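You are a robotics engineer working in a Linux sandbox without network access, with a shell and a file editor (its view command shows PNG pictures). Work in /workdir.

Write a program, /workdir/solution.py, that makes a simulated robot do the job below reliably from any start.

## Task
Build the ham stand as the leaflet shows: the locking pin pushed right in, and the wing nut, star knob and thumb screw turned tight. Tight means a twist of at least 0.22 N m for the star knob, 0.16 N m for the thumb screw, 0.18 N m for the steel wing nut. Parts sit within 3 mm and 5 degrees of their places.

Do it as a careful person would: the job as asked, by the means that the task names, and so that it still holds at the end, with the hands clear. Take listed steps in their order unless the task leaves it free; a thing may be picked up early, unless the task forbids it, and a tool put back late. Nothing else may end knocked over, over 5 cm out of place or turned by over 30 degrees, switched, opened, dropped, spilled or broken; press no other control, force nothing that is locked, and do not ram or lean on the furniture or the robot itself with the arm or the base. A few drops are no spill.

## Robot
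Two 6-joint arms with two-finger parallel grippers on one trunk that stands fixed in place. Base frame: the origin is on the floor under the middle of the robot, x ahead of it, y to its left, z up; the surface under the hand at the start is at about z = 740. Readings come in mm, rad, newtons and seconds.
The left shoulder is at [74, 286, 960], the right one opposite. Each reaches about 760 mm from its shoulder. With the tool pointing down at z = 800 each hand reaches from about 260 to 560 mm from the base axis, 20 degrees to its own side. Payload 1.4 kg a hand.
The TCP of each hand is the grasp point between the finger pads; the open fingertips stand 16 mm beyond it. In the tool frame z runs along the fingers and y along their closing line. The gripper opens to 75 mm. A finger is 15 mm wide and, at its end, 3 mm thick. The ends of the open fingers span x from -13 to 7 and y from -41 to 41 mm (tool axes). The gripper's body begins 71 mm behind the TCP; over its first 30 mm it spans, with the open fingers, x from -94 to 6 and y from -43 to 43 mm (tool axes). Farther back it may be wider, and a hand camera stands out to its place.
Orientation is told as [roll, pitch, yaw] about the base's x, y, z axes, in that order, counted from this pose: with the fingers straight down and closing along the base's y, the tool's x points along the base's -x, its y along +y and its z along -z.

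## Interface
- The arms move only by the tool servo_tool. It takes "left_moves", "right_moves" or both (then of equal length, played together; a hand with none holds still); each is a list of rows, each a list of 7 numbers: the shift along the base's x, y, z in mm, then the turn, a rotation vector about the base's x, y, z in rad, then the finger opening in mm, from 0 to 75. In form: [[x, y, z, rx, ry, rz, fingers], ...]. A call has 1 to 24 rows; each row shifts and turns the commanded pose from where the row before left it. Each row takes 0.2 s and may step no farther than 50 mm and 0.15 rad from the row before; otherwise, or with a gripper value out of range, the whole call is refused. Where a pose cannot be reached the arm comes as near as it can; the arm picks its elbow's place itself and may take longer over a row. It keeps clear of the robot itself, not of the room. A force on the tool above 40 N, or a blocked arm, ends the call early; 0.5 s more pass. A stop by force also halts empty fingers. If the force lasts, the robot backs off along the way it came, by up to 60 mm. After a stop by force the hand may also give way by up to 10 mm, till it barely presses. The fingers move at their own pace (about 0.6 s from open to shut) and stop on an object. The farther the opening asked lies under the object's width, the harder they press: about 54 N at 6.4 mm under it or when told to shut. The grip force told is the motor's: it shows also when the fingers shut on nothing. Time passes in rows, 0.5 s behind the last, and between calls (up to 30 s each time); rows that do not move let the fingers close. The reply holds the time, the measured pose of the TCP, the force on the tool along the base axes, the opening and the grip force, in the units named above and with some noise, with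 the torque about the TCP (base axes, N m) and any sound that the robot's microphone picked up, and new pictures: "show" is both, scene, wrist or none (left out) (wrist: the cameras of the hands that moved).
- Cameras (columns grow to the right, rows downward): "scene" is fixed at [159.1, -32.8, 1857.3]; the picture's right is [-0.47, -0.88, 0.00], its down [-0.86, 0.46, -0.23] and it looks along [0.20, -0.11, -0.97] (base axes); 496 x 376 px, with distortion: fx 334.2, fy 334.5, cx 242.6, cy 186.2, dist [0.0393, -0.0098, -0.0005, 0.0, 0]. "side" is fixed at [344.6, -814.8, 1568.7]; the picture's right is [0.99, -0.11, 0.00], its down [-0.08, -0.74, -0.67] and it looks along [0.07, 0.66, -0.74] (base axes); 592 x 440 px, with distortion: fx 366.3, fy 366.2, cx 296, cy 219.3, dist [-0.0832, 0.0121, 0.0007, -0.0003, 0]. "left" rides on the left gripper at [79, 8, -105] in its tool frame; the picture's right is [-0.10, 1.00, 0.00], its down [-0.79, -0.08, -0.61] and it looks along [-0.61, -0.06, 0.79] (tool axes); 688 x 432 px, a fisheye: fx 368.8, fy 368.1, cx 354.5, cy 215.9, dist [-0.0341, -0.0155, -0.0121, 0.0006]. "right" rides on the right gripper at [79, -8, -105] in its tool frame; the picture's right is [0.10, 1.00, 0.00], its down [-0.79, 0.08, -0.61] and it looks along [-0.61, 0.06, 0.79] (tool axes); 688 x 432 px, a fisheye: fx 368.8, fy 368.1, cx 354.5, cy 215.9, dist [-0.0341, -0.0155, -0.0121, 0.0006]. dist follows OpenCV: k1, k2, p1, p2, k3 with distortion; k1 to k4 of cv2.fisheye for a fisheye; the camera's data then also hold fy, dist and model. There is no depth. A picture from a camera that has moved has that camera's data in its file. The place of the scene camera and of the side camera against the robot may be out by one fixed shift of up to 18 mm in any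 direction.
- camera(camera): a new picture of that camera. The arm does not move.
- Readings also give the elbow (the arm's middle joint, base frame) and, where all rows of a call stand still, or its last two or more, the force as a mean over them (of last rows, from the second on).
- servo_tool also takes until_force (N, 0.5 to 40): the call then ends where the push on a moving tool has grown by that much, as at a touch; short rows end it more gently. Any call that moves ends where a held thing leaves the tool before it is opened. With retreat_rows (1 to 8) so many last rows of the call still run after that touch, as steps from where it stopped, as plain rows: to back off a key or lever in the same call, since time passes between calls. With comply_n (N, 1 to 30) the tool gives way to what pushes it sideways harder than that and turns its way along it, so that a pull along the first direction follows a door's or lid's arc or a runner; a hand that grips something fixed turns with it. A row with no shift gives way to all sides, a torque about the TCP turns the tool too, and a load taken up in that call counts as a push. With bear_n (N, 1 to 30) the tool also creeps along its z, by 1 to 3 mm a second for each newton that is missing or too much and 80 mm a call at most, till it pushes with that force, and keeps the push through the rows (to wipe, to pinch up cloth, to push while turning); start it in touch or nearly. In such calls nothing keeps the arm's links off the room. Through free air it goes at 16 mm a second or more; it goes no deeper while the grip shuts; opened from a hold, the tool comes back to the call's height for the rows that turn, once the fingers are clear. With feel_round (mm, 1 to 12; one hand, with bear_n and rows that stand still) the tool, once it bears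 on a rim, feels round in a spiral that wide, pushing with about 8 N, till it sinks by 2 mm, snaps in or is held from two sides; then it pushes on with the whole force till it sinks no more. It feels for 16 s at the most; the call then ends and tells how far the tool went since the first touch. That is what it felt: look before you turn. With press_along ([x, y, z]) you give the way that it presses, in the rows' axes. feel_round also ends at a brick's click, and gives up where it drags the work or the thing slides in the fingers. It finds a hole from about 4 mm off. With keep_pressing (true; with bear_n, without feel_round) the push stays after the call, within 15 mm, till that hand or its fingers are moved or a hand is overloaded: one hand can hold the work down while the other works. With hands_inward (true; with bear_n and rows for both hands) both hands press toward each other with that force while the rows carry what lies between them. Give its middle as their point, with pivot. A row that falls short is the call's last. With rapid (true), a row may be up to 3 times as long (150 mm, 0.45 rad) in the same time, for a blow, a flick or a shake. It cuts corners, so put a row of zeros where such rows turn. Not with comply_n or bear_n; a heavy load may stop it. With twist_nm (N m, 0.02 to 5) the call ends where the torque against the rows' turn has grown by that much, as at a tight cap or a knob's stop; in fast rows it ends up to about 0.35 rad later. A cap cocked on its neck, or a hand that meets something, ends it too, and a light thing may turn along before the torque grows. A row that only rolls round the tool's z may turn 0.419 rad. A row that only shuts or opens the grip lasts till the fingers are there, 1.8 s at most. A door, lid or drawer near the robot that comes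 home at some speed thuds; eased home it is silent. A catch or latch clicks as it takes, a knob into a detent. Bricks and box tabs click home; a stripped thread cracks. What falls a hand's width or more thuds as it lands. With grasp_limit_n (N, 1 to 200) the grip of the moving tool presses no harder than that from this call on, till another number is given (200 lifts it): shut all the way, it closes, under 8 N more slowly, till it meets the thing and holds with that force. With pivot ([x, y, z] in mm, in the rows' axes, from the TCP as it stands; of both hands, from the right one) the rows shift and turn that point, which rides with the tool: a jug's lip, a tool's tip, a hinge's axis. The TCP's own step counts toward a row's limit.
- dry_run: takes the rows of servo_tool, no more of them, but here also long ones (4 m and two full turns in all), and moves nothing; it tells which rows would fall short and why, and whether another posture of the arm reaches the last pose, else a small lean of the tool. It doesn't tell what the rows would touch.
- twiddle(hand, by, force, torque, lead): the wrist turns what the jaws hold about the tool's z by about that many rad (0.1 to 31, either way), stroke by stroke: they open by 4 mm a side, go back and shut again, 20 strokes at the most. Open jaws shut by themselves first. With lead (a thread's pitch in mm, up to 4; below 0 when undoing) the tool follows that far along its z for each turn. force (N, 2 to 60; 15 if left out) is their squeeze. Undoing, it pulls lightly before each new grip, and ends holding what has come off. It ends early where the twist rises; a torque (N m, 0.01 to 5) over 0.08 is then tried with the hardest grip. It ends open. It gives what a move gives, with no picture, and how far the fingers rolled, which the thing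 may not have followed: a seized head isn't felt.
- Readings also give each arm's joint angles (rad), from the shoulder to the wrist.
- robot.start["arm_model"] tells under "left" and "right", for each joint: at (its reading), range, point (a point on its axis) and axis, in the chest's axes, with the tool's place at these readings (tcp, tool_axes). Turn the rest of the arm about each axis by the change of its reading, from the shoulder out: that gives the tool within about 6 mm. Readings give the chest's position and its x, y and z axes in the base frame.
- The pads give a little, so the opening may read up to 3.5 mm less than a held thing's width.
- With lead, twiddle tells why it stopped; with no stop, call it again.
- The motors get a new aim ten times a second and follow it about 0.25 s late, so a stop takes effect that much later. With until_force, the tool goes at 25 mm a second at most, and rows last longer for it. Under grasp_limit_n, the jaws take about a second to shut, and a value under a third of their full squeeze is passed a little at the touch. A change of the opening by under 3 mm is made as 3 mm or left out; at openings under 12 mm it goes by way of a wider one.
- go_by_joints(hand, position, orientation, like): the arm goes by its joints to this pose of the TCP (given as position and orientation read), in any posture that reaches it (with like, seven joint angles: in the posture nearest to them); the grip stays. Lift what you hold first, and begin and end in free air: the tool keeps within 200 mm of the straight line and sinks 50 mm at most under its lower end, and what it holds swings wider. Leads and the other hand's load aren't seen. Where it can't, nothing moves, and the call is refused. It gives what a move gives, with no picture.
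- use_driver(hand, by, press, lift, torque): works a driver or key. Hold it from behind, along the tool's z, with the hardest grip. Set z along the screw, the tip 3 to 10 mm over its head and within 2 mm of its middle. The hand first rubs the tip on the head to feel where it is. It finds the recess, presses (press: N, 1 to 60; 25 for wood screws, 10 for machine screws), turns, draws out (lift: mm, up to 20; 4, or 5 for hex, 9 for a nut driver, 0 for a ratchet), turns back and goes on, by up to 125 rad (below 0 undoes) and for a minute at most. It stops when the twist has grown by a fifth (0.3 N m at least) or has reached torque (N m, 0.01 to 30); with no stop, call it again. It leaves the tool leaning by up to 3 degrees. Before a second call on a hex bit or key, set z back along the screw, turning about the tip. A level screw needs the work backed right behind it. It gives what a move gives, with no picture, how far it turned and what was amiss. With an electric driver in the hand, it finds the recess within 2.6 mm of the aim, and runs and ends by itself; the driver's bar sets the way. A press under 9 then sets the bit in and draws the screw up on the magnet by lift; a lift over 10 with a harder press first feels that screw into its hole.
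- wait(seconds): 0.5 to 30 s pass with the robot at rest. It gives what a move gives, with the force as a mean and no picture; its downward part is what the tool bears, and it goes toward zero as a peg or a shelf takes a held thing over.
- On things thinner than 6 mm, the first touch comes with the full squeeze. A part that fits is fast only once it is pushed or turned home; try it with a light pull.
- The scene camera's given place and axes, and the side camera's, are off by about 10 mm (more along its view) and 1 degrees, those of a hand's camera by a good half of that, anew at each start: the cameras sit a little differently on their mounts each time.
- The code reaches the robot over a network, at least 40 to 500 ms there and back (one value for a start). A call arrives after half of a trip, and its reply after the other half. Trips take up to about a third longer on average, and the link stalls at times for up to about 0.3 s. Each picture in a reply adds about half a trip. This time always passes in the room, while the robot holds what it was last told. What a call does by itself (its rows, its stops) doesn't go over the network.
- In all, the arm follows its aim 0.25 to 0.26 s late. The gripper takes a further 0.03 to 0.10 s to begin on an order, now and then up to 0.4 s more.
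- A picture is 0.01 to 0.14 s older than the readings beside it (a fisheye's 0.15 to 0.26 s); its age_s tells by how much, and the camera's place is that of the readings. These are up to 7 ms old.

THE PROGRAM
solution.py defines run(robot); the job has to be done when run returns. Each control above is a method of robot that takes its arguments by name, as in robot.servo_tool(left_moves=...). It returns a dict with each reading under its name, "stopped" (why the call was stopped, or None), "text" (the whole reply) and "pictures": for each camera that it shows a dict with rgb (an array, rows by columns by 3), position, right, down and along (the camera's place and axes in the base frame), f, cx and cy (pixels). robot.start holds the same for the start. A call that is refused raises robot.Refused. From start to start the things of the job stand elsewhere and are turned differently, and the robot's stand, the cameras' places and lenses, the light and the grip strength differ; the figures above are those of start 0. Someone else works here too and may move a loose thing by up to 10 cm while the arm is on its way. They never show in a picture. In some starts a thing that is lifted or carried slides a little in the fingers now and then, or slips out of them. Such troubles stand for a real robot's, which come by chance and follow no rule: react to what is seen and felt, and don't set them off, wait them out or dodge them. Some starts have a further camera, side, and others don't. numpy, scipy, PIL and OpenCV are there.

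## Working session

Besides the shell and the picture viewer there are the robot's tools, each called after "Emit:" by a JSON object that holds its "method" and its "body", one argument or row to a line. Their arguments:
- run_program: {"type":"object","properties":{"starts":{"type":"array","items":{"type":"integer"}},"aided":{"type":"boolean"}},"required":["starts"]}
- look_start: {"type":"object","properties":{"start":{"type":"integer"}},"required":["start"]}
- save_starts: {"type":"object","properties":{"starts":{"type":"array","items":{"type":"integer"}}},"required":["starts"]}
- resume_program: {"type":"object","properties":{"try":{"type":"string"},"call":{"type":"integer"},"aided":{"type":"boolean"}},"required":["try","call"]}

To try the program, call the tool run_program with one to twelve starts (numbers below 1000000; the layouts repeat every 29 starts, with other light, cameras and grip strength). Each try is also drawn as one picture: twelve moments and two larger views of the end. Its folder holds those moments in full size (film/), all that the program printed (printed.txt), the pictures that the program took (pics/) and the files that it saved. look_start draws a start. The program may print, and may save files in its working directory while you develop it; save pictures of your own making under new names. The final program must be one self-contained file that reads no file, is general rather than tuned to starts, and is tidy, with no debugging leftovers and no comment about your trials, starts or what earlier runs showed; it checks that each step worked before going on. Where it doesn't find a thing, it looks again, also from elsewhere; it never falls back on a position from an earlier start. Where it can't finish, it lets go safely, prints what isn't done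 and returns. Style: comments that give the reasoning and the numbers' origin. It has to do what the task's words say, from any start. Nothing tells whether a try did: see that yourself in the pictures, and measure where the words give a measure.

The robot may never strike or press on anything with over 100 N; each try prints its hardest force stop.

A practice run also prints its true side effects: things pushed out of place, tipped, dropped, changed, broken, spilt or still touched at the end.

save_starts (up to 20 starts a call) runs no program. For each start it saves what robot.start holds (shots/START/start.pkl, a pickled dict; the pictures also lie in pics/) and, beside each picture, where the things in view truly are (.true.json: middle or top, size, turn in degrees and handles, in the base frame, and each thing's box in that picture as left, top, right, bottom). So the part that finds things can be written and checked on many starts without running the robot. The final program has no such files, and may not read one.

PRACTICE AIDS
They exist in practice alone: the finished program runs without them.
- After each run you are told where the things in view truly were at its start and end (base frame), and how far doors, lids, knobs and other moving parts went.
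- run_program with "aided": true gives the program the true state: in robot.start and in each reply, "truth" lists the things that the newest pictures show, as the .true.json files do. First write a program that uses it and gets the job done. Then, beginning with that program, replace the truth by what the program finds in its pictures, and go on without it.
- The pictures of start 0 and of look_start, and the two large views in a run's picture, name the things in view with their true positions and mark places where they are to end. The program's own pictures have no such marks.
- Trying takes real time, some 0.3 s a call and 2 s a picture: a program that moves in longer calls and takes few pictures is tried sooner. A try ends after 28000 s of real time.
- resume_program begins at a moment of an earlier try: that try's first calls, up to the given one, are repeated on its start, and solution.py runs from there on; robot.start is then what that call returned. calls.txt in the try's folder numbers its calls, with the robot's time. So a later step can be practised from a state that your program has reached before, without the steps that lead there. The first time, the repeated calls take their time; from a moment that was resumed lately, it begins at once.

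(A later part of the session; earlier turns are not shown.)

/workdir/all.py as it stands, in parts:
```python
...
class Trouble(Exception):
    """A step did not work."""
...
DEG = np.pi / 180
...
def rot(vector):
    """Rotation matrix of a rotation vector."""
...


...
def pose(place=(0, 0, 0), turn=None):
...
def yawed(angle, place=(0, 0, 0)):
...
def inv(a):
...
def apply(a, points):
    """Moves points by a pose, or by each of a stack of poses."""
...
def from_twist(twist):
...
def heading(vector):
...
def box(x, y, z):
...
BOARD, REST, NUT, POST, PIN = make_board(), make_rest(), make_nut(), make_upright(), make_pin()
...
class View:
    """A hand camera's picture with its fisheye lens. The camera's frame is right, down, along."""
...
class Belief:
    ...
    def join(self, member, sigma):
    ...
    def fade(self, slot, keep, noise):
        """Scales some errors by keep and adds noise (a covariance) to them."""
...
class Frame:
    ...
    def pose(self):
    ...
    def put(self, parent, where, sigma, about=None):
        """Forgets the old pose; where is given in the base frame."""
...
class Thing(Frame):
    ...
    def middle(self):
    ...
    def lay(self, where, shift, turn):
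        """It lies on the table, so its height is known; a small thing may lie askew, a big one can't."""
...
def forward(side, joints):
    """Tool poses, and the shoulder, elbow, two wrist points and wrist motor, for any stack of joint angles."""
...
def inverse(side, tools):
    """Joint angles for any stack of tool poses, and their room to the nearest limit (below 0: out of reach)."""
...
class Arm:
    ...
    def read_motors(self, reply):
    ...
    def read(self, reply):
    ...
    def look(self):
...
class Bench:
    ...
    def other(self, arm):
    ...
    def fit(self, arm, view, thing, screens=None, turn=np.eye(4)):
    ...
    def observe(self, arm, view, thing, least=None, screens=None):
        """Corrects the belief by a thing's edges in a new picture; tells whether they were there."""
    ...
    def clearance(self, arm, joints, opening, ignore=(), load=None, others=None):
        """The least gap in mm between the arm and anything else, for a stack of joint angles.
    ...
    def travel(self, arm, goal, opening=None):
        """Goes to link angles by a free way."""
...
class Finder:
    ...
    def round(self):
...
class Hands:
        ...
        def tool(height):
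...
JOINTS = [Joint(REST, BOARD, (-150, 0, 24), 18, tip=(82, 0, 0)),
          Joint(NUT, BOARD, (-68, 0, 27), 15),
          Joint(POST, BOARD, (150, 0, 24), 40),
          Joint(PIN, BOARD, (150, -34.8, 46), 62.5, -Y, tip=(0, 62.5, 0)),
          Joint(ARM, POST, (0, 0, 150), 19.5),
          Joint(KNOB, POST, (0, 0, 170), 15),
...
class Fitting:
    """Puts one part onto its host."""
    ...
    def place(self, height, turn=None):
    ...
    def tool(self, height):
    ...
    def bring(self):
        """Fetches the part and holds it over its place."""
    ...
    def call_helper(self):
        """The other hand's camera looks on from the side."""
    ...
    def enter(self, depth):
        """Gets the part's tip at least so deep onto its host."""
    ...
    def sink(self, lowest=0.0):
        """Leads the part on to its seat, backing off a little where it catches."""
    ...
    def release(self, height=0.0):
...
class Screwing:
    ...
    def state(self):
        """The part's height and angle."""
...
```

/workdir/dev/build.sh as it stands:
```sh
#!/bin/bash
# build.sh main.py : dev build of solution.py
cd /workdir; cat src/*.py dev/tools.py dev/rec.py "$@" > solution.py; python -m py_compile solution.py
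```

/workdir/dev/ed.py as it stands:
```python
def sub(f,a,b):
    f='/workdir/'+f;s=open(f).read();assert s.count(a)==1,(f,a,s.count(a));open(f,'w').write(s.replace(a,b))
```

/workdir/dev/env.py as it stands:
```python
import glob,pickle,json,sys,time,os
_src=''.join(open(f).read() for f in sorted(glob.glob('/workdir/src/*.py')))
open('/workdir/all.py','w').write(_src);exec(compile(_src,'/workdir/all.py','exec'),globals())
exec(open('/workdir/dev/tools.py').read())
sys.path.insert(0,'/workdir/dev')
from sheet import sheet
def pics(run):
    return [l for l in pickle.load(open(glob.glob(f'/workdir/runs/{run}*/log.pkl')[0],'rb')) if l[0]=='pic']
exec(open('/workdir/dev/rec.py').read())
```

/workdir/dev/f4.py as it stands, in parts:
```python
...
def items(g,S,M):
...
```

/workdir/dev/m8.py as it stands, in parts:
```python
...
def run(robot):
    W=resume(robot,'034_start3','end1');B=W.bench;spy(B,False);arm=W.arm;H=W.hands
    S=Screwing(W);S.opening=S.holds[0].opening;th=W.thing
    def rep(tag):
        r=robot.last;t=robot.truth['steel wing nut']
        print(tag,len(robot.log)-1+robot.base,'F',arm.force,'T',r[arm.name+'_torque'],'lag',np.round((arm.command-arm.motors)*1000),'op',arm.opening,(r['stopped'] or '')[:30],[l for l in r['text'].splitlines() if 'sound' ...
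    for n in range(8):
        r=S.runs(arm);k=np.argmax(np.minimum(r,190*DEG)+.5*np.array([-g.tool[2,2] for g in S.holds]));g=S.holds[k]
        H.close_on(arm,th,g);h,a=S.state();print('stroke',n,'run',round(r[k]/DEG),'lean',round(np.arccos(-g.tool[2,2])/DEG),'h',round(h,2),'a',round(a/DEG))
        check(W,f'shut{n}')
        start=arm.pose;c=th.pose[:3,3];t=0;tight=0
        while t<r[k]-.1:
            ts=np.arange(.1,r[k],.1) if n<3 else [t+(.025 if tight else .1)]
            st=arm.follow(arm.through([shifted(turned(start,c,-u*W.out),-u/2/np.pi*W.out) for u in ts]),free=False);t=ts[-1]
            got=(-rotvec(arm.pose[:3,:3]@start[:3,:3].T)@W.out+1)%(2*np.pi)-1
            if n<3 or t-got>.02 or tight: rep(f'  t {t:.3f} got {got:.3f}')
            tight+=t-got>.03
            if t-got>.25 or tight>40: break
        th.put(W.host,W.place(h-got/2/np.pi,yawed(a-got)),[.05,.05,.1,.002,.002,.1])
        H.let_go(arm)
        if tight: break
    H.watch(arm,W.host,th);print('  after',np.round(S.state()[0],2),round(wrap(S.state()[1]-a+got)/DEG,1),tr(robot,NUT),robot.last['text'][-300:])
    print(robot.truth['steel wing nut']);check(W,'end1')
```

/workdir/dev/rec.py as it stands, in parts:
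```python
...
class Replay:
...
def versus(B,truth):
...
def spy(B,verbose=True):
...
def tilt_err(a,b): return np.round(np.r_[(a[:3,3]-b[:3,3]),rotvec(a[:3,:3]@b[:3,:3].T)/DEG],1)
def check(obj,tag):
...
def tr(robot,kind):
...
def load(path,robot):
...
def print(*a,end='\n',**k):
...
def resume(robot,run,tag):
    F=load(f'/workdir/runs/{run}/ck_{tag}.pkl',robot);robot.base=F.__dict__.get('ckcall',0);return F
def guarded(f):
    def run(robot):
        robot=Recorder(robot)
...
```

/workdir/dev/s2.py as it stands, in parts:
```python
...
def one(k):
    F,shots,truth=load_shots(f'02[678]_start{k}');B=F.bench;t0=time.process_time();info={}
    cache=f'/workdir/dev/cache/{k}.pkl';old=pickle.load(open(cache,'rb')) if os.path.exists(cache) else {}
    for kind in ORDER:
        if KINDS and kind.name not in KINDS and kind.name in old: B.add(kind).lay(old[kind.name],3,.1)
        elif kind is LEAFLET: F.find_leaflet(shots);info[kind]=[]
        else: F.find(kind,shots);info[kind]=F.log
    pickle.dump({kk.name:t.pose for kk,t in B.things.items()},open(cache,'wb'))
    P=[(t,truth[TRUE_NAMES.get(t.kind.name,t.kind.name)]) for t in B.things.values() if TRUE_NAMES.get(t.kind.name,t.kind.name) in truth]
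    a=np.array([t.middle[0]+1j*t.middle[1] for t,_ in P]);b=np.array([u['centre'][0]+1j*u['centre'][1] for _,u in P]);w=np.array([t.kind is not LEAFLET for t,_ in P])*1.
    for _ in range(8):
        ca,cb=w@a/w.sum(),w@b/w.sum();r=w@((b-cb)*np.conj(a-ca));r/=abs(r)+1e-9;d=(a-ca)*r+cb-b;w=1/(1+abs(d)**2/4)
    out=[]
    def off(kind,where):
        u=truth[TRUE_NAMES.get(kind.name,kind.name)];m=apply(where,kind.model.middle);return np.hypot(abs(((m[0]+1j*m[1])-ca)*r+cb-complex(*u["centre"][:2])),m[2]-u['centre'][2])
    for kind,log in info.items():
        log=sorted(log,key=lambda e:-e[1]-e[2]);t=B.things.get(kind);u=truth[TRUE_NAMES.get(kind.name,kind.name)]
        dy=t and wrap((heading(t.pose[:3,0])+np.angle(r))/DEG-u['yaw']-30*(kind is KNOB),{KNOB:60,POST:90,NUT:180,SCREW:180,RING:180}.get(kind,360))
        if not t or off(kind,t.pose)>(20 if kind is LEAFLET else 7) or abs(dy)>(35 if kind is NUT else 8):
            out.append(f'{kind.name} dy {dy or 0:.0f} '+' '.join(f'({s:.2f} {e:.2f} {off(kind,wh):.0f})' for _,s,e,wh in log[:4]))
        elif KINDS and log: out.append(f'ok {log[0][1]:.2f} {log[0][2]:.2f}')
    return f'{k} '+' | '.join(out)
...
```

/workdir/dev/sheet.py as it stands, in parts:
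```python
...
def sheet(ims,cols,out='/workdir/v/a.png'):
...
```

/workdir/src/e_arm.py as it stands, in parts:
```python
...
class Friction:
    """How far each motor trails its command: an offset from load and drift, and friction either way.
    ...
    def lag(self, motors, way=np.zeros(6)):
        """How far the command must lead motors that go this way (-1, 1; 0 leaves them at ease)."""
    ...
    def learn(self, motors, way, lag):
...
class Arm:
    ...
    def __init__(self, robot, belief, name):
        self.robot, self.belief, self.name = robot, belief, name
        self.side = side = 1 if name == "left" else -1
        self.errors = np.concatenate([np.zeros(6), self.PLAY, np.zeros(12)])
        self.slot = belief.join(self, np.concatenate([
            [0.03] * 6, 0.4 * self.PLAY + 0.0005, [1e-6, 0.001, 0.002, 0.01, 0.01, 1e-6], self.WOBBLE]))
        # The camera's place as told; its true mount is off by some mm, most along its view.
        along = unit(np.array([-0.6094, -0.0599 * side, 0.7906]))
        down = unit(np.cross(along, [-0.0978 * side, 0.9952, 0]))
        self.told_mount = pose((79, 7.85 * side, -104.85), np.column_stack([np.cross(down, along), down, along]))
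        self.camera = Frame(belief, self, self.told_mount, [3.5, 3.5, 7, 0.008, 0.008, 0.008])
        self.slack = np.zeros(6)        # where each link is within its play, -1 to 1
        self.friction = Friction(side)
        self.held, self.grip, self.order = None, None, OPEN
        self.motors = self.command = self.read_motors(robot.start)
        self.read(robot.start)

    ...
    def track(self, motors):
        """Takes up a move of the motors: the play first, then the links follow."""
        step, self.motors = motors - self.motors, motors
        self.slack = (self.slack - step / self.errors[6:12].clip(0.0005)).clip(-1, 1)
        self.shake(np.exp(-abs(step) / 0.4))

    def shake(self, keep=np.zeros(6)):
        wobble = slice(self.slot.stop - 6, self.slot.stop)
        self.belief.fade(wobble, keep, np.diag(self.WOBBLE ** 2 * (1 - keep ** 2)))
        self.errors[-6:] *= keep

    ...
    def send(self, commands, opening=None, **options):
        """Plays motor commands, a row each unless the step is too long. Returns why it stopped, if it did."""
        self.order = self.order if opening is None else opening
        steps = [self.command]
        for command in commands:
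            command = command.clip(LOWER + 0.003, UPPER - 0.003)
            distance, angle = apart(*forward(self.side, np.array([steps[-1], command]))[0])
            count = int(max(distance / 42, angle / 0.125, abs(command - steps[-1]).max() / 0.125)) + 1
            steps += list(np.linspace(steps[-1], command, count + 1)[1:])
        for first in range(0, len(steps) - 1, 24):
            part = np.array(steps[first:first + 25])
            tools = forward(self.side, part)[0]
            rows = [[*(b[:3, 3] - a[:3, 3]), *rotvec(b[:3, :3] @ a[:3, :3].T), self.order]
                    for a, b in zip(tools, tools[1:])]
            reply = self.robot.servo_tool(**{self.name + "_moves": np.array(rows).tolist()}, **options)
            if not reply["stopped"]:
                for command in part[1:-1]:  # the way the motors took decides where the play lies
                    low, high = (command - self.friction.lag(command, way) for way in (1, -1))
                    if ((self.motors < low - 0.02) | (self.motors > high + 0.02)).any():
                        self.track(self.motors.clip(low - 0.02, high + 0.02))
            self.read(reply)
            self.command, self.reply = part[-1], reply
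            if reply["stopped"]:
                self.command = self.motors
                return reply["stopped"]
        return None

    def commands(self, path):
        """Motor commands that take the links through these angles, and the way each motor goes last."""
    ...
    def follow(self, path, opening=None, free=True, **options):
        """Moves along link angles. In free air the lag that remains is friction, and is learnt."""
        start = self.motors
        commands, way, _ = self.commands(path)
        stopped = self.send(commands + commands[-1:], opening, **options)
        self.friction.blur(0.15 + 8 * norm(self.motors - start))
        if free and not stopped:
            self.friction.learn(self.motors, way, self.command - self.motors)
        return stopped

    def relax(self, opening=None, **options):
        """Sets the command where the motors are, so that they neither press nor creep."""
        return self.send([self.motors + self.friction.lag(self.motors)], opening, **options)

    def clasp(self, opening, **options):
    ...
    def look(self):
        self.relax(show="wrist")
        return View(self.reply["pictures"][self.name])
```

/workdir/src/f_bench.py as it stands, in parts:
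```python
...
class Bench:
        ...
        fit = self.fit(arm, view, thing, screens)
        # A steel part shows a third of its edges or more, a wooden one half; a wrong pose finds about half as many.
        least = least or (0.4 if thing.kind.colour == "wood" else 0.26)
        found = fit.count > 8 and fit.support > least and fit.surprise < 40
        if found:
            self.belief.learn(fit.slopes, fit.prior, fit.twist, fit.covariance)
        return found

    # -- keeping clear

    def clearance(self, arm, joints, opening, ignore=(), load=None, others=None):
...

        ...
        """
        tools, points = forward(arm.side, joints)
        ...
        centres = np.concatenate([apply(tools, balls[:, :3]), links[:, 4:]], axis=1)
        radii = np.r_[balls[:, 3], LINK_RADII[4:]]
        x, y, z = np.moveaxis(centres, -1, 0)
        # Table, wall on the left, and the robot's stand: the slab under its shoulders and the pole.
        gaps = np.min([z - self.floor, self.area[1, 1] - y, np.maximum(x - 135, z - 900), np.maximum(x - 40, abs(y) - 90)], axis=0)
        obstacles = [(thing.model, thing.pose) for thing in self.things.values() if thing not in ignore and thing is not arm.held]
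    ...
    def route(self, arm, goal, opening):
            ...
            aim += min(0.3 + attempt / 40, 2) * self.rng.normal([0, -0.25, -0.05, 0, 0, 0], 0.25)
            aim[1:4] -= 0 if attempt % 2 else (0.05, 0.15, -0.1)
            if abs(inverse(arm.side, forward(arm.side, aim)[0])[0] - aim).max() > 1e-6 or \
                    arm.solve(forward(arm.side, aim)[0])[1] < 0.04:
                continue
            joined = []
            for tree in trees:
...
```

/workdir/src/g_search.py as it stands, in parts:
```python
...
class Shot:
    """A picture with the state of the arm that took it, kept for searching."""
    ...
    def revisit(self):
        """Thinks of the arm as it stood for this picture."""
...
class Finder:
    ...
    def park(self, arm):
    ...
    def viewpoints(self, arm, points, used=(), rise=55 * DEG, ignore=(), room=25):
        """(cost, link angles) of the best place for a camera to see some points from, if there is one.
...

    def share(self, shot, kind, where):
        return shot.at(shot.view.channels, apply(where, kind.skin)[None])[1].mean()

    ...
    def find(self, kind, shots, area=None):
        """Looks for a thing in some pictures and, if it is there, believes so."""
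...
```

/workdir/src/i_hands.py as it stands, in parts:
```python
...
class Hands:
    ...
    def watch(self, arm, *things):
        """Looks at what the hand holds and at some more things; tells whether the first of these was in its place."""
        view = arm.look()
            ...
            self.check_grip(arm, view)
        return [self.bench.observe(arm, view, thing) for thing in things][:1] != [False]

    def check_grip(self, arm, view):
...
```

View /workdir/v/a.png

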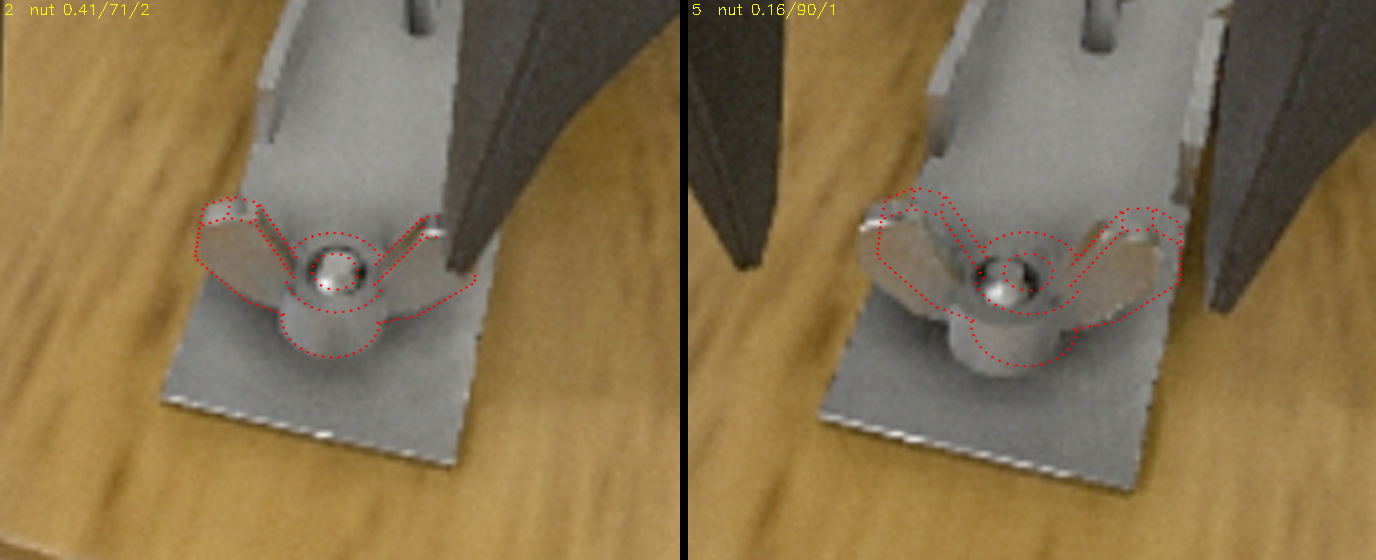

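```bash
cd /workdir && export OMP_NUM_THREADS=1; cat > dev/f6.py <<'EOF'
from env import *
np.set_printoptions(suppress=True,linewidth=200,precision=1)
R=Replay('035_start3');W=load('/workdir/runs/034_start3/ck_end1.pkl',R);B=W.bench;arm=B.right
print('err',arm.errors.reshape(4,6)*1000)
for i in range(1,6):
    r=R.servo_tool();m=arm.motors;arm.read(r)
    print(i,len(R.log[-1][1]['right_moves']),r['clock'],'step',(arm.motors-m)*1000,'slack',arm.slack,r['right_ft_force'],r['right_opening'])
    if r['pictures']:
        v=View(r['pictures']['right']);print('age',r['pictures']['right'].get('age_s'));e=arm.errors.copy()
        for k in (BOARD,REST,NUT):
            f=B.fit(arm,v,B.things[k]);p=apply(inv(B.things[k].pose),W.thing.middle);print(k.name,round(f.support,2),round(f.surprise),B.things[k].pose[:3,:3]@(apply(from_twist(f.twist),p)-p),f.twist[3:]*1000);B.observe(arm,v,B.things[k])
        print((arm.errors-e).reshape(4,6)*1000,'rest',tilt_err(B.things[REST].local,JOINTS[0].seat))
EOF
python dev/f6.py
```

```text
err [[-15.  -11.2  18.3 -10.9  -2.9  10. ]
 [  2.    0.5   0.4   0.7   1.1   1.2]
 [  0.    0.6  -1.2   3.1  -0.1   0. ]
 [ -0.7   1.3  -1.5  -7.1   5.1   8.6]]
1 6 714.9 step [ -55.6  -60.4   74.9  -69.6 -101.1   27.9] slack [ 1.  1. -1.  1.  1. -1.] [3.9, 3.0, -0.6] 51.7
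2 1 715.9 step [ 3.5  0.4 15.  -1.5  0.   0.4] slack [-0.8  0.3 -1.   1.   1.  -1. ] [1.9, 1.6, 0.4] 51.7
age 0.168
board 0.71 11 [ 0.5  0.4 -0.6] [ 1.6  4.4 -5.7]
spiked rest 0.57 6 [ 0.3 -0.5  0.5] [0.9 3.4 1.7]
wing nut 0.37 1 [ 0.  -0.1 -0.2] [-1.1 -1.5 22.3]
[[ 0.5 -1.3  1.   1.   0.8  0.6]
 [-0.   0.   0.1  0.1  0.1  0.6]
 [-0.   0.1 -0.2 -0.5  0.5 -0. ]
 [ 1.3 -0.3 -0.3  3.1  2.  -3.3]] rest [-0.2  0.6  0.2 -0.2 -0.   0. ]
3 5 717.6 step [  1.6  17.5   7.8 -83.2  -0.5  31.4] slack [-1. -1. -1.  1.  1. -1.] [-0.2, -0.1, 0.9] 51.7
4 3 718.9 step [  0.3   7.8   2.5 -14.2   2.4   6.4] slack [-1. -1. -1.  1. -1. -1.] [0.9, 1.4, 1.2] 51.7
5 1 719.6 step [ 1.7 -1.3 13.7 -4.5 -1.8  2.3] slack [-1.   1.  -1.   1.   0.6 -1. ] [1.6, 0.4, -0.2] 51.7
age 0.188
board 0.52 5 [-0.5 -0.7 -0.2] [-3.6 -1.6  1.7]
spiked rest 0.19 11 [-0.4 -0.7  0. ] [-1.8 -1.2 -0.6]
wing nut 0.2 7 [-0.3 -0.   0. ] [ 0.7  3.2 26.8]
[[ 0.1  0.3 -0.  -0.1  0.1  0.1]
 [-0.  -0.  -0.  -0.   0.  -0.1]
 [-0.  -0.  -0.  -0.1 -0.   0. ]
 [ 0.5 -0.2 -0.5 -2.6  0.8  1.9]] rest [-0.2  0.6  0.2 -0.1 -0.1  0. ]
```

```bash
cd /workdir && export OMP_NUM_THREADS=1; cat > dev/f7.py <<'EOF'
from env import *
np.set_printoptions(suppress=True,linewidth=200,precision=0)
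L=pickle.load(open('/workdir/runs/034_start3/rec.pkl','rb'))+pickle.load(open('/workdir/runs/035_start3/rec.pkl','rb'))[1:]
R=Replay('034_start3');W=load('/workdir/runs/033_start3/ck_end1.pkl',R);arm=W.bench.right;C=forward(-1,arm.command)[0];C2=C;m=arm.motors
for i,(n,kw,r) in enumerate(L[1:],1):
    rows=kw['right_moves']
    if r['stopped']: print(np.array(rows)[:5]*[1,1,1,1000,1000,1000,1]);rows=rows[:4]
    for row in rows: C=pose(C[:3,3]+row[:3],rot(row[3:6])@C[:3,:3]);C2=pose(C2[:3,3]+row[:3],rot(row[3:6])@C2[:3,:3])
    q=arm.read_motors(r)
    if r['stopped']: C=forward(-1,q)[0]
    if i>17: print(i,len(rows),'step',(q-m)*1000,'lag',(inverse(-1,C)[0]-q)*1000,'if kept',(inverse(-1,C2)[0]-q)*1000,r['right_ft_force'])
    m=q
EOF
python dev/f7.py
```

```text
18 1 step [-2. -0. -0.  1.  2. -1.] lag [ 17. -13.  35. -23.   8.  -8.] if kept [ 17. -13.  35. -23.   8.  -8.] [-0.8, -1.8, 0.0]
19 6 step [  11.   -3.  108. -106.    0.    7.] lag [ 24. -10.  48. -37.   9.   1.] if kept [ 24. -10.  48. -37.   9.   1.] [2.5, 1.1, -0.1]
20 3 step [-0.  5. -3. -5. -4. -0.] lag [ 17.   9.  40. -37.  -1.  -8.] if kept [ 17.   9.  40. -37.  -1.  -8.] [-1.2, -0.8, 0.1]
21 1 step [-0.  1. -1.  1. -1. -0.] lag [ 17. -13.  38. -26.  10.  -9.] if kept [ 17. -13.  38. -26.  10.  -9.] [-0.9, -0.6, 0.1]
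22 5 step [  1.  31.   3. -32.   0.   1.] lag [ 16.  15.  34. -29.   8.  -9.] if kept [ 16.  15.  34. -29.   8.  -9.] [-0.9, -1.2, 1.0]
23 3 step [-1.  3. -0.  9. -0. -8.] lag [ 17.  13.  37. -12.   8. -16.] if kept [ 17.  13.  37. -12.   8. -16.] [-1.6, -0.9, 0.5]
24 2 step [ 1.  0. -0.  0.  1. -3.] lag [ 16.  13.  37. -12.   7. -14.] if kept [ 16.  13.  37. -12.   7. -14.] [-0.1, -1.5, 2.6]
[[   5.   -1.    3.   -1.  -15.  -22.    0.]
 [   1.   -1.    0.   -1.   -3. -106.    0.]
 [  -0.    0.   -0.   -1.   -3. -100.    0.]
 [  -0.    0.   -0.   -1.   -3. -100.    0.]
 [  -0.    0.   -0.   -1.   -3. -100.    0.]]
25 4 step [ -7.  13. -27.  13.  -0.  63.] lag [ 0.  0. -0.  0.  0. -0.] if kept [ -3.  47. -36.  17.  19. 225.] [0.6, 1.7, 3.0]
26 1 step [  6. -13.  25. -15.   2. -44.] lag [10.  3. 12. -8.  6. 37.] if kept [  7.  51. -23.   9.  25. 262.] [4.9, 3.6, 3.4]
27 2 step [-2. -1.  1. -1. -1.  0.] lag [12.  4. 11. -7.  7. 36.] if kept [  9.  51. -25.  10.  26. 262.] [0.2, -0.2, -0.6]
28 11 step [  8. -68.   4.  85.   4. -45.] lag [ -0. -17. -44.  24.   4.  28.] if kept [ -2.  25. -69.  34.  25. 254.] [-0.4, -0.4, -2.0]
29 1 step [  2.  -0.  18.  -3.   0. -10.] lag [ 6.  1. -7.  9.  8. 31.] if kept [  5.  45. -33.  18.  29. 258.] [0.5, 2.4, -0.2]
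30 6 step [ -56.  -60.   75.  -70. -101.   28.] lag [ -9. -16. -13.  -1. -14.  54.] if kept [-13.  25. -35.   9.   5. 275.] [3.9, 3.0, -0.6]
31 1 step [ 4.  0. 15. -2.  0.  0.] lag [ -2.   1. -21.  10.  -5.  35.] if kept [ -5.  43. -44.  19.  15. 258.] [1.9, 1.6, 0.4]
32 5 step [  2.  17.   8. -83.  -0.  31.] lag [ -0.  29. -14.  -5.  -4.  55.] if kept [ -4.  73. -43.  10.  14. 276.] [-0.2, -0.1, 0.9]
33 3 step [  0.   8.   3. -14.   2.   6.] lag [ 1. 28. -9. -2.  8. 54.] if kept [ -3.  72. -39.  13.  26. 275.] [0.9, 1.4, 1.2]
34 1 step [ 2. -1. 14. -5. -2.  2.] lag [ -0.   8. -20.  13.  -1.  37.] if kept [ -4.  51. -48.  27.  18. 258.] [1.6, 0.4, -0.2]
```

```bash
cd /workdir && cat > /tmp/e.py <<'EOF'
import sys;sys.path.insert(0,'/workdir/dev')
from ed import sub
sub('src/e_arm.py','''            if reply["stopped"]:
                self.command = self.motors
                return reply["stopped"]
''','''            if reply["stopped"]:
                # The command is now a pose from the moment of the stop; the arm comes to rest near it.
                self.read(self.robot.wait(seconds=0.5))
                self.command, self.adrift = self.motors, np.ones(6, bool)
                return reply["stopped"]
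''')
sub('src/e_arm.py','''        if free and not stopped:
            self.friction.learn(self.motors, way, self.command - self.motors)
''','''        if free and not stopped:
            found = self.adrift & (way * (self.motors - start) > 0.004)
            self.command = np.where(found, self.motors + self.friction.lag(self.motors, way), self.command)
            self.friction.learn(self.motors, way * ~self.adrift, self.command - self.motors)
            self.adrift = self.adrift & ~found
''')
sub('src/e_arm.py','''        self.friction = Friction(side)
''','''        self.friction = Friction(side)
        self.adrift = np.zeros(6, bool)  # joints whose command is unknown since a stop
''')
sub('src/e_arm.py','''        return self.send([self.motors + self.friction.lag(self.motors)], opening, **options)
''','''        ease = np.where(self.adrift, self.command, self.motors + self.friction.lag(self.motors))
        return self.send([ease] * rows, opening, **options)
''')
sub('src/e_arm.py','def relax(self, opening=None, **options)','def relax(self, opening=None, rows=1, **options)')
sub('src/e_arm.py','''        self.relax(show="wrist")
''','''        self.relax(rows=2, show="wrist")  # the picture is up to 0.26 s older than the readings
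''')
sub('src/e_arm.py','np.exp(-abs(step) / 0.4))','np.exp(-abs(step) / 0.4 - np.minimum(abs(step) / 0.03, 0.2)))')
sub('src/i_hands.py','''        return [self.bench.observe(arm, view, thing) for thing in things][:1] != [False]
''','''        return self.bench.scan(arm, view, things)
''')
sub('src/i_hands.py','''tells whether the first of these was in its place''','''tells whether these were in their places''')
sub('src/f_bench.py','''    # -- keeping clear
''','''    def scan(self, arm, view, wanted):
        """Observes the stand as far as it is built, which steadies the view, and then the wanted things."""
        stand = [thing for thing in self.things.values() if thing.kind is BOARD or isinstance(thing.parent, Thing)]
        found = {}
        for thing in sorted({*stand, *wanted}, key=lambda thing: (thing not in stand, -thing.model.radius)):
            found[thing] = self.observe(arm, view, thing)
            if thing in wanted and not any(found.values()):  # the arm may be farther off than thought
                arm.shake(spread=2)
                found[thing] = self.observe(arm, view, thing)
        return all(found[thing] for thing in wanted)

    # -- keeping clear
''')
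sub('src/e_arm.py','''    def shake(self, keep=np.zeros(6)):
        wobble = slice(self.slot.stop - 6, self.slot.stop)
        self.belief.fade(wobble, keep, np.diag(self.WOBBLE ** 2 * (1 - keep ** 2)))''','''    def shake(self, keep=np.zeros(6), spread=1):
        wobble = slice(self.slot.stop - 6, self.slot.stop)
        self.belief.fade(wobble, keep, np.diag((spread * self.WOBBLE) ** 2 * (1 - keep ** 2)))''')
sub('dev/rec.py','''robot.base=F.__dict__.get('ckcall',0);return F''','''robot.base=F.__dict__.get('ckcall',0)
    for a in F.bench.arms: a.__dict__.setdefault('adrift',np.zeros(6,bool))
    return F''')
sub('dev/m8.py',"'034_start3'","'033_start3'")
sub('dev/m8.py',"th=W.thing\n","th=W.thing\n    h,a=S.state();th.put(W.host,W.place(3.0,yawed(a)),[.05,.05,.1,.002,.002,.05])\n")
sub('dev/m8.py',"if n<3 else","if n<4 else")
sub('dev/m8.py',"if n<3 or","if n<4 or")
sub('dev/m8.py',"range(8)","range(10)")
EOF
python /tmp/e.py; dev/build.sh dev/m8.py
```

```text
(no output)
```

Emit:
{"method": "resume_program", "body": {
  "try": "033_start3",
  "call": 283,
  "aided": true
}}

```text
start 3: the program ran to its end; ended at 962 s after 186 calls; force stops 0; side effects: none; picture: runs/036_start3/film.png
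truly, at the start (base frame, mm): stand board middle [419.0, -87.0, 772.0], turned -89.0 degrees; spiked rest middle [297.0, 373.0, 765.0], turned 109.0 degrees; upright middle [517.0, 404.0, 832.0], turned -123.0 degrees; locking pin middle [293.0, -328.0, 751.0], turned 163.0 degrees; wooden arm middle [585.0, -402.0, 750.0], turned -101.0 degrees; hoof ring middle [442.0, 259.0, 818.0], turned -91.0 degrees; steel wing nut middle [295.0, -99.0, 747.0], turned -139.0 degrees; star knob middle [456.0, -363.0, 751.0], turned 128.0 degrees; thumb screw middle [547.0, 155.0, 748.0], turned 176.0 degrees; pine holder middle [442.0, 264.0, 762.0], turned -91.0 degrees; leaflet middle [722.0, -101.0, 873.0], turned -88.0 degrees
truly, at the end (base frame, mm): stand board middle [418.0, -87.0, 772.0], turned -89.0 degrees; spiked rest middle [417.0, 29.0, 789.0], turned -89.0 degrees; upright middle [517.0, 404.0, 832.0], turned -123.0 degrees; locking pin middle [293.0, -328.0, 751.0], turned 163.0 degrees; wooden arm middle [585.0, -402.0, 750.0], turned -101.0 degrees; hoof ring middle [442.0, 259.0, 818.0], turned -91.0 degrees; steel wing nut middle [417.0, -19.0, 778.0], turned 36.0 degrees; star knob middle [456.0, -363.0, 751.0], turned 128.0 degrees; thumb screw middle [547.0, 155.0, 748.0], turned 176.0 degrees; pine holder middle [442.0, 264.0, 762.0], turned -91.0 degrees; leaflet middle [722.0, -101.0, 873.0], turned -88.0 degrees
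```

```bash
cd /workdir && cat runs/036*/log.txt | cut -c1-200
```

```text
stroke 0 run 175 lean 7 h 2.98 a 99
== ck shut0 call 294
  t 3.000 got 2.987 296 F [4.1 2.1 0.9] T [-0.15, 0.02, 0.04] lag [ 12. -30.  38. -10. -21.   5.] op 34.8  []
stroke 1 run 185 lean 0 h 2.46 a -73
== ck shut1 call 314
  t 3.200 got 3.183 316 F [2.5 1.2 1.1] T [-0.04, -0.15, 0.07] lag [ 14. -21.  29. -18. -20.   7.] op 34.8  []
stroke 2 run 180 lean 7 h 1.93 a 104
== ck shut2 call 332
  t 3.100 got 3.080 334 F [2.9 2.1 0.5] T [-0.2, 0.07, 0.06] lag [ 15. -31.  38.  -9. -25.  11.] op 34.8  []
stroke 3 run 185 lean 0 h 1.38 a -73
== ck shut3 call 352
  t 3.200 got 3.183 354 F [ 2.5  0.9 -0.4] T [0.13, -0.36, 0.05] lag [ 15. -32.  36. -18. -19.   9.] op 34.8  []
stroke 4 run 180 lean 15 h 0.87 a 104
== ck shut4 call 368
stroke 5 run 180 lean 15 h 0.41 a -74
== ck shut5 call 412
  t 2.200 got 2.180 434 F [-3.3 -4.1 -0.1] T [0.2, -0.17, 0.23] lag [ 16.  18. -23.  21.  17.  25.] op 34.8  []
  t 2.300 got 2.268 435 F [-2.2 -1.3 -0.7] T [-0.44, 0.25, 0.28] lag [  8.  22. -28.  28.  17.  39.] op 34.8  []
  t 2.325 got 2.304 436 F [-3.9 -3.9 -0.4] T [0.34, -0.27, 0.32] lag [  9.  15. -15.  13.  -6.  26.] op 34.8  []
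  t 2.350 got 2.323 437 F [-2.6 -2.2 -0.2] T [-0.12, 0.18, 0.32] lag [  9.  16. -18.  16.  19.  34.] op 34.8  []
  t 2.375 got 2.352 438 F [-3.4 -3.4  0.5] T [0.06, -0.02, 0.36] lag [  9.  15. -15.  13.   8.  30.] op 34.8  []
  t 2.400 got 2.368 439 F [-3.8 -1.5 -0.2] T [-0.18, 0.06, 0.32] lag [  9.  17. -19.  18.  19.  39.] op 34.8  []
  t 2.425 got 2.398 440 F [-4.3 -3.8  0. ] T [0.28, -0.26, 0.36] lag [  9.  16. -17.  14.   7.  34.] op 34.8  []
  t 2.450 got 2.427 441 F [-3.  -3.8 -0.9] T [0.32, -0.27, 0.42] lag [  9.  16. -15.  12.   7.  30.] op 34.8  []
  t 2.475 got 2.441 442 F [-2.2 -2.  -0.1] T [-0.24, 0.05, 0.38] lag [  9.  17. -17.  17.  -4.  42.] op 34.8  []
  t 2.500 got 2.467 443 F [-2.2 -3.1 -0.2] T [-0.08, 0.08, 0.46] lag [  9.  17. -19.  17.  19.  40.] op 34.8  []
  t 2.525 got 2.488 444 F [-1.9 -2.2  0.1] T [-0.12, 0.24, 0.4] lag [  9.  19. -22.  20.  -6.  45.] op 34.8  []
  t 2.550 got 2.517 445 F [-3.1 -4.2 -0.6] T [0.28, -0.18, 0.46] lag [  9.  17. -19.  16.   8.  40.] op 34.8  []
  t 2.575 got 2.535 446 F [-2.  -3.3 -0.8] T [-0.22, 0.16, 0.45] lag [  9.  19. -22.  21.  -5.  48.] op 34.8  []
  t 2.600 got 2.564 447 F [-3.7 -3.9 -0.1] T [0.2, -0.23, 0.49] lag [  9.  17. -17.  14.   5.  44.] op 34.8  []
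  t 2.625 got 2.585 448 F [-2.1 -4.5 -0.2] T [0.04, 0.06, 0.51] lag [  9.  19. -21.  19.  -7.  47.] op 34.8  []
  t 2.650 got 2.607 449 F [-3.1 -3.7  0.6] T [-0.05, 0.04, 0.53] lag [  9.  20. -24.  22.  -7.  51.] op 34.8  []
  t 2.675 got 2.628 450 F [-3.  -2.4  0.1] T [0.09, 0.1, 0.55] lag [  9.  22. -27.  25.  -7.  54.] op 34.8  []
  t 2.700 got 2.663 451 F [-3.  -3.8 -0.4] T [0.15, -0.23, 0.54] lag [  8.  15. -13.  10.  -8.  44.] op 34.8  []
  t 2.725 got 2.678 452 F [-4.3 -3.4  0.2] T [0.07, -0.21, 0.55] lag [  8.  16. -14.  12.  -8.  54.] op 34.8  []
  t 2.750 got 2.701 453 F [-2.7 -3.7 -0.5] T [0.06, -0.03, 0.59] lag [  8.  16. -14.  12.  -8.  56.] op 34.8  []
  t 2.775 got 2.723 454 F [-3.6 -3.3 -0.5] T [0.23, -0.07, 0.62] lag [  8.  15. -14.  12.  -8.  59.] op 34.8  []
  t 2.800 got 2.743 455 F [-3.6 -3.3 -0.1] T [0.21, -0.04, 0.59] lag [  8.  14. -12.  11.  -9.  64.] op 34.8  []
  t 2.825 got 2.768 456 F [-2.7 -4.3 -0.3] T [0.16, -0.06, 0.63] lag [  8.  12.  -8.   6. -10.  64.] op 34.8  []
  t 2.850 got 2.788 457 F [-1.8 -2.6  0.7] T [-0.1, 0.16, 0.62] lag [  8.  13.  -9.  10. -10.  69.] op 34.8  []
  t 2.875 got 2.813 458 F [-3.  -3.2 -0.5] T [0.0, 0.08, 0.67] lag [  7.  13.  -8.   7. -11.  69.] op 34.8  []
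  t 2.900 got 2.836 459 F [-0.7 -1.8  0. ] T [-0.05, 0.12, 0.67] lag [  7.  11.  -4.   4. -12.  70.] op 34.8  []
  t 2.925 got 2.866 460 F [-1.6 -1.3 -0.4] T [-0.1, 0.07, 0.6] lag [  7.  15. -10.   8. -13.  65.] op 34.6  []
  t 2.950 got 2.896 461 F [-2.9 -1.9  0.2] T [-0.1, 0.09, 0.59] lag [  7.  12.  -5.   2. -11.  60.] op 34.6  []
  t 2.975 got 2.930 462 F [-2.9 -3.   0. ] T [-0.01, 0.04, 0.48] lag [  7.  13.  -8.   3. -12.  50.] op 34.6  []
  t 3.000 got 2.960 463 F [-4.4 -2.8  0.1] T [-0.02, 0.05, 0.46] lag [  7.  13.  -6.  -0. -12.  45.] op 34.6  []
  t 3.025 got 2.985 464 F [-2.7 -2.6 -0.2] T [-0.02, 0.0, 0.42] lag [  7.  13.  -8.   1. -13.  45.] op 34.6  []
  t 3.050 got 3.014 465 F [-3.4 -2.2 -0.2] T [-0.04, -0.03, 0.38] lag [  6.  13.  -6.  -1. -13.  40.] op 34.3  []
  after -0.07 5.9 wing nut in board [-68.    0.2  38. ] yaw 125 tilt 0 foot [767.0, 788.0] : 52.5
right_gripper_force: 0.0
right_joint angles: [0.712, 0.876, 0.0, 1.168, 1.182, 1.847, 1.871]
right_elbow: [229.0, -153.9, 1128.8]
right joints allow a turn about the tool's z of: [0.175, -4.014]
chest position: [0.1, -0.0, 960.1]
chest axes: [[1.0, 0.0, 0.0], [0.0, 1.0, 0.0], [0.0, 0.0, 1.0]]
{'name': 'steel wing nut', 'centre': [417.0, -19.0, 778.0], 'size': [36.0, 14.0, 21.0], 'yaw': 36.0, 'tilt': 0, 'foot_top_z': [767.0, 788.0]}
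== ck end1 call 469
calls 187 pics 0 real 193 robot 186 clock 961.9
```

```bash
cd /workdir && cat > /tmp/e.py <<'EOF'
import sys;sys.path.insert(0,'/workdir/dev')
from ed import sub
sub('src/g_search.py','''    def share(self, shot''','''    def close_looks(self, points, count, ignore=(), rise=50 * DEG):
        """Pictures of some points from near by, each from another side."""
        bench, shots = self.bench, []
        for _ in range(count + 2):
            used = [shot.camera[:3, 3] for shot in shots]
            options = [(*self.viewpoints(arm, points, used, rise, ignore), arm) for arm in bench.arms if not arm.held]
            _, joints, arm = min(options, key=lambda option: option[0])
            with contextlib.suppress(Trouble):
                if joints is not None:
                    self.park(bench.other(arm))
                    bench.travel(arm, joints, 0)
                    view = arm.look()
                    bench.scan(arm, view, ())
                    shots.append(Shot(arm, view))
            if len(shots) == count:
                break
        return shots

    def locate(self, kind):
        thing = self.bench.things[kind]
        shots = self.close_looks(apply(thing.pose, kind.skin), 2, (thing,))
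        reach = kind.model.radius + 20
        if not self.find(kind, shots, thing.middle[:2] + [[-reach], [reach]]):
            raise Trouble(f"the {kind.name} is not found")
        for shot in shots:
            with shot.revisit():
                self.bench.observe(shot.arm, shot.view, thing)

    def share(self, shot''')
EOF
python /tmp/e.py
cat > dev/m9.py <<'EOF'

@guarded
def run(robot):
    W=resume(robot,'036_start3','end1');B=W.bench;spy(B,False);H=W.hands;F=H.finder
    J=JOINTS[2];F.locate(J.kind);print([(round(s,2),round(e,2),round(heading(w[:3,0])/DEG)) for k,s,e,w in F.log]);print(versus(B,robot.truth))
    W=Fitting(H,J);W.bring();W.call_helper();print(W.arm.name,W.helper and W.helper.name,W.arm.grip.tool.round(2));check(W,'hover2')
    W.enter(4);W.sink();W.release();print('free',tilt_err(W.thing.pose,W.place(0)),tr(robot,J.kind));check(H,'done2')
    J=JOINTS[3];F.locate(J.kind);print(versus(B,robot.truth))
    b=B.things[BOARD];F.close_looks(apply(b.pose,box((140,160),(-35,),(36,56))),2,(b,),20*DEG);print(len(robot.log)-1);check(H,'pin')
EOF
dev/build.sh dev/m9.py
```

```text
(no output)
```

Emit:
{"method": "resume_program", "body": {
  "try": "036_start3",
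  "call": 469,
  "aided": true
}}

```text
start 3: the program ran to its end; ended at 980 s after 6 calls; force stops 0; side effects: none; picture: runs/037_start3/film.png
truly, at the start (base frame, mm): stand board middle [419.0, -87.0, 772.0], turned -89.0 degrees; spiked rest middle [297.0, 373.0, 765.0], turned 109.0 degrees; upright middle [517.0, 404.0, 832.0], turned -123.0 degrees; locking pin middle [293.0, -328.0, 751.0], turned 163.0 degrees; wooden arm middle [585.0, -402.0, 750.0], turned -101.0 degrees; hoof ring middle [442.0, 259.0, 818.0], turned -91.0 degrees; steel wing nut middle [295.0, -99.0, 747.0], turned -139.0 degrees; star knob middle [456.0, -363.0, 751.0], turned 128.0 degrees; thumb screw middle [547.0, 155.0, 748.0], turned 176.0 degrees; pine holder middle [442.0, 264.0, 762.0], turned -91.0 degrees; leaflet middle [722.0, -101.0, 873.0], turned -88.0 degrees
truly, at the end (base frame, mm): stand board middle [418.0, -87.0, 772.0], turned -89.0 degrees; spiked rest middle [417.0, 29.0, 789.0], turned -89.0 degrees; upright middle [517.0, 404.0, 832.0], turned -123.0 degrees; locking pin middle [293.0, -328.0, 751.0], turned 163.0 degrees; wooden arm middle [585.0, -402.0, 750.0], turned -101.0 degrees; hoof ring middle [442.0, 259.0, 818.0], turned -91.0 degrees; steel wing nut middle [417.0, -19.0, 778.0], turned 36.0 degrees; star knob middle [456.0, -363.0, 751.0], turned 128.0 degrees; thumb screw middle [547.0, 155.0, 748.0], turned 176.0 degrees; pine holder middle [442.0, 264.0, 762.0], turned -91.0 degrees
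EXC <run_path>.Trouble: the left arm finds no free way
```

```bash
cd /workdir && cat runs/037*/log.txt | cut -c1-300; python - <<'EOF'
import pickle,glob
print([n[4] for n in pickle.load(open(glob.glob('runs/037*/notes.pkl')[0],'rb')) if n[5] is not None and not n[4].split()[-3].startswith('0.00') and '0.00/0' not in n[4]])
EOF
```

```text
[(np.float64(0.53), -0.01, 98), (np.float64(0.53), -0.01, -172), (np.float64(0.51), 0.21, 146), (np.float64(0.51), 0.22, -124), (np.float64(0.5), -0.05, -147), (np.float64(0.5), -0.01, -53)]
board 1,0,2 -0 | aflet -1,6,4 2 | older -0,1,0 0 | n arm -2,-1,0 0 | right -0,-1,0 0 | g pin 0,-2,-0 1 |  ring -1,3,0 -0 |  rest 1,-1,0 0 |  knob -3,-2,0 -29 | screw -0,1,0 2 | g nut 1,0,-1 -6 n=11
route:1146 < travel:1155 < go:1669 < close_on:1691 < take:1702 < fetch:1746 < bring:1809 < run:2052 < run:2043 Trouble('the left arm finds no free way')
calls 7 pics 0 real 14 robot 6 clock 979.6
['l6:ight 0.57/192/5 d2.2/0.8', 'l6:ight 0.61/188/8 d3.9/0.8']
```

```bash
cd /workdir && export OMP_NUM_THREADS=1; cat > dev/f8.py <<'EOF'
from env import *
np.set_printoptions(suppress=True,linewidth=200,precision=2)
R=Replay('037_start3');R.base=0;W=resume(R,'036_start3','end1');B=W.bench;spy(B,False);H=W.hands;F=H.finder
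o=B.route
def route(arm,goal,op):
    print('route',arm.name,arm.joints,goal,op,B.clearance(arm,np.array([arm.joints,goal]),op),arm.pose[:3,3],forward(arm.side,goal)[0][:3,3],B.other(arm).pose[:3,3])
    return o(arm,goal,op)
B.route=route
F.locate(POST);W=Fitting(H,JOINTS[2])
try: W.bring()
except Trouble as e: print(e)
out=[]
for c in range(1,len(R.log)):
    for n,p in R.log[c][2]['pictures'].items(): out.append(cv2.imdecode(p['rgb'],-1))
sheet(out,2)
EOF
python dev/f8.py
```

```text
route right [0.7  0.87 1.18 1.17 1.85 1.88] [-0.38 -0.18  1.81  1.33  1.57 -0.  ] 52.5 [20.29 69.78] [416.36  -8.41 823.22] [ 263.98 -382.41 1020.  ] [ 263.91  385.01 1018.72]
route left [-0.39 -0.18  1.82  1.32  1.58 -0.  ] [-0.43  0.38  1.52  0.88  1.3   0.55] 55.4 [70.71 34.59] [ 263.91  385.01 1018.72] [463.51 412.23 955.02] [ 266.53 -381.69 1017.67]
route left [-0.43  0.38  1.53  0.89  1.3   0.55] [-0.03  0.5   1.27  1.23  1.97  1.96] 0.0 [37.05 75.63] [460.63 409.23 951.19] [507.17 338.99 961.73] [ 266.53 -381.69 1017.67]
route left [-0.03  0.51  1.26  1.23  1.97  1.95] [-0.62  0.68  2.26 -1.    0.39 -0.35] 46 [75.46  1.85] [508.46 339.81 962.22] [487.73 423.27 845.63] [ 266.31 -381.75 1017.81]
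the left arm finds no free way
```

View /workdir/v/a.png

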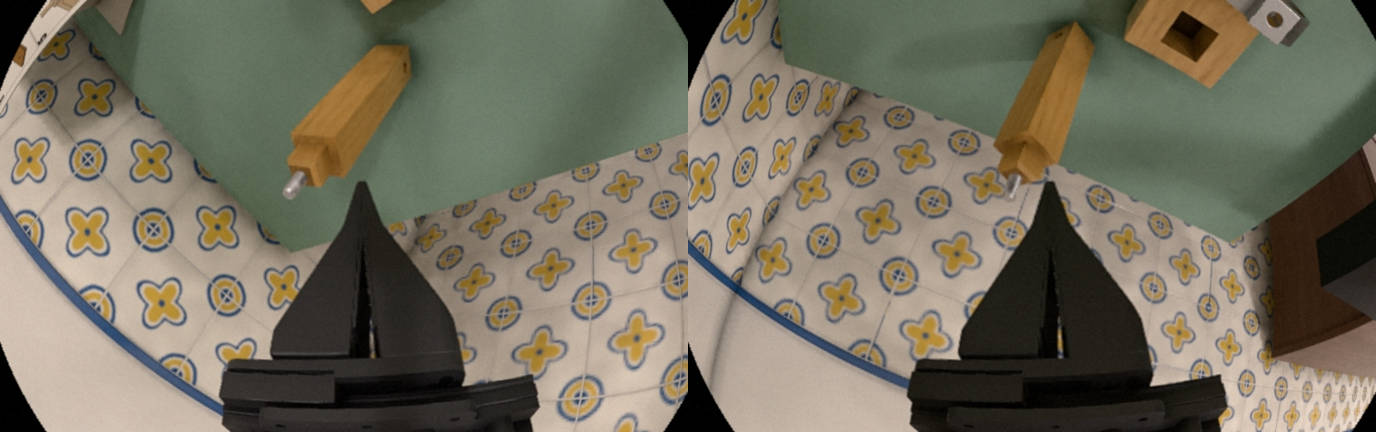

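```bash
cd /workdir && cat > /tmp/e.py <<'EOF'
import sys;sys.path.insert(0,'/workdir/dev')
from ed import sub
sub('src/g_search.py','''        for shot in shots:
            with shot.revisit():
                self.bench.observe(shot.arm, shot.view, thing)
''','''        if kind is POST:  # its cross hole shows only from low down
            foot = kind.skin[kind.skin[:, 2] < 40]
            shots += self.close_looks(apply(thing.pose, foot), 1, (thing,), 20 * DEG)
        evidence = np.zeros(len(kind.alike))
        for shot in shots:
            with shot.revisit():
                self.bench.observe(shot.arm, shot.view, thing)
                evidence += [self.bench.fit(shot.arm, shot.view, thing, turn=turn).evidence for turn in kind.alike]
        print('alike', evidence.round(1))
        if evidence.argmax():
            thing.lay(thing.pose @ kind.alike[evidence.argmax()], 2, 2 / kind.model.radius)
''')
sub('src/f_bench.py','''            aim[1:4] -= 0 if attempt % 2 else (0.05, 0.15, -0.1)
''','''            aim[1:4] -= 0 if attempt % 2 else (0.05, 0.15, -0.1)
            if attempt > 20 and attempt % 3 == 0:  # feel a way out of a narrow end
                tree = min(trees, key=len)
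                aim = tree[self.rng.integers(len(tree))][-1] + self.rng.normal(0, 50 / lever)
''')
sub('src/f_bench.py','self.area[1, 1] - y,','self.area[1, 1] - 15 - y,')
sub('src/f_bench.py','LINK_RADII[4:]]\n','LINK_RADII[4:] + 8]\n')
sub('dev/m9.py',"print(versus(B,robot.truth))\n    W=","print(versus(B,robot.truth));check(H,'loc2')\n    W=")
EOF
python /tmp/e.py; dev/build.sh dev/m9.py
cat > dev/notes.py <<'EOF'
import pickle,glob,sys
for r in sorted(glob.glob(f'/workdir/runs/{sys.argv[1]}*/notes.pkl')):
    a,b=(int(sys.argv[2]),int(sys.argv[3])) if len(sys.argv)>2 else (0,1e9)
    print(r[14:-10],' | '.join(n[4] for n in pickle.load(open(r,'rb')) if '0.00/0' not in n[4] and a<=n[0]<=b))
EOF
```

```text
(no output)
```

Emit:
{"method": "resume_program", "body": {
  "try": "036_start3",
  "call": 469,
  "aided": true
}}

```text
start 3: the program ran to its end; ended at 1217 s after 111 calls; force stops 0; side effects: none; picture: runs/038_start3/film.png
truly, at the start (base frame, mm): stand board middle [419.0, -87.0, 772.0], turned -89.0 degrees; spiked rest middle [297.0, 373.0, 765.0], turned 109.0 degrees; upright middle [517.0, 404.0, 832.0], turned -123.0 degrees; locking pin middle [293.0, -328.0, 751.0], turned 163.0 degrees; wooden arm middle [585.0, -402.0, 750.0], turned -101.0 degrees; hoof ring middle [442.0, 259.0, 818.0], turned -91.0 degrees; steel wing nut middle [295.0, -99.0, 747.0], turned -139.0 degrees; star knob middle [456.0, -363.0, 751.0], turned 128.0 degrees; thumb screw middle [547.0, 155.0, 748.0], turned 176.0 degrees; pine holder middle [442.0, 264.0, 762.0], turned -91.0 degrees; leaflet middle [722.0, -101.0, 873.0], turned -88.0 degrees
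truly, at the end (base frame, mm): stand board middle [418.0, -87.0, 772.0], turned -89.0 degrees; spiked rest middle [417.0, 29.0, 789.0], turned -89.0 degrees; upright middle [420.0, -237.0, 856.0], turned 90.0 degrees; locking pin middle [293.0, -328.0, 751.0], turned 163.0 degrees; wooden arm middle [585.0, -402.0, 750.0], turned -101.0 degrees; hoof ring middle [442.0, 259.0, 818.0], turned -91.0 degrees; steel wing nut middle [417.0, -19.0, 778.0], turned 36.0 degrees; star knob middle [456.0, -363.0, 751.0], turned 128.0 degrees; thumb screw middle [547.0, 155.0, 748.0], turned 176.0 degrees; pine holder middle [442.0, 264.0, 762.0], turned -91.0 degrees; leaflet middle [722.0, -101.0, 873.0], turned -88.0 degrees
```

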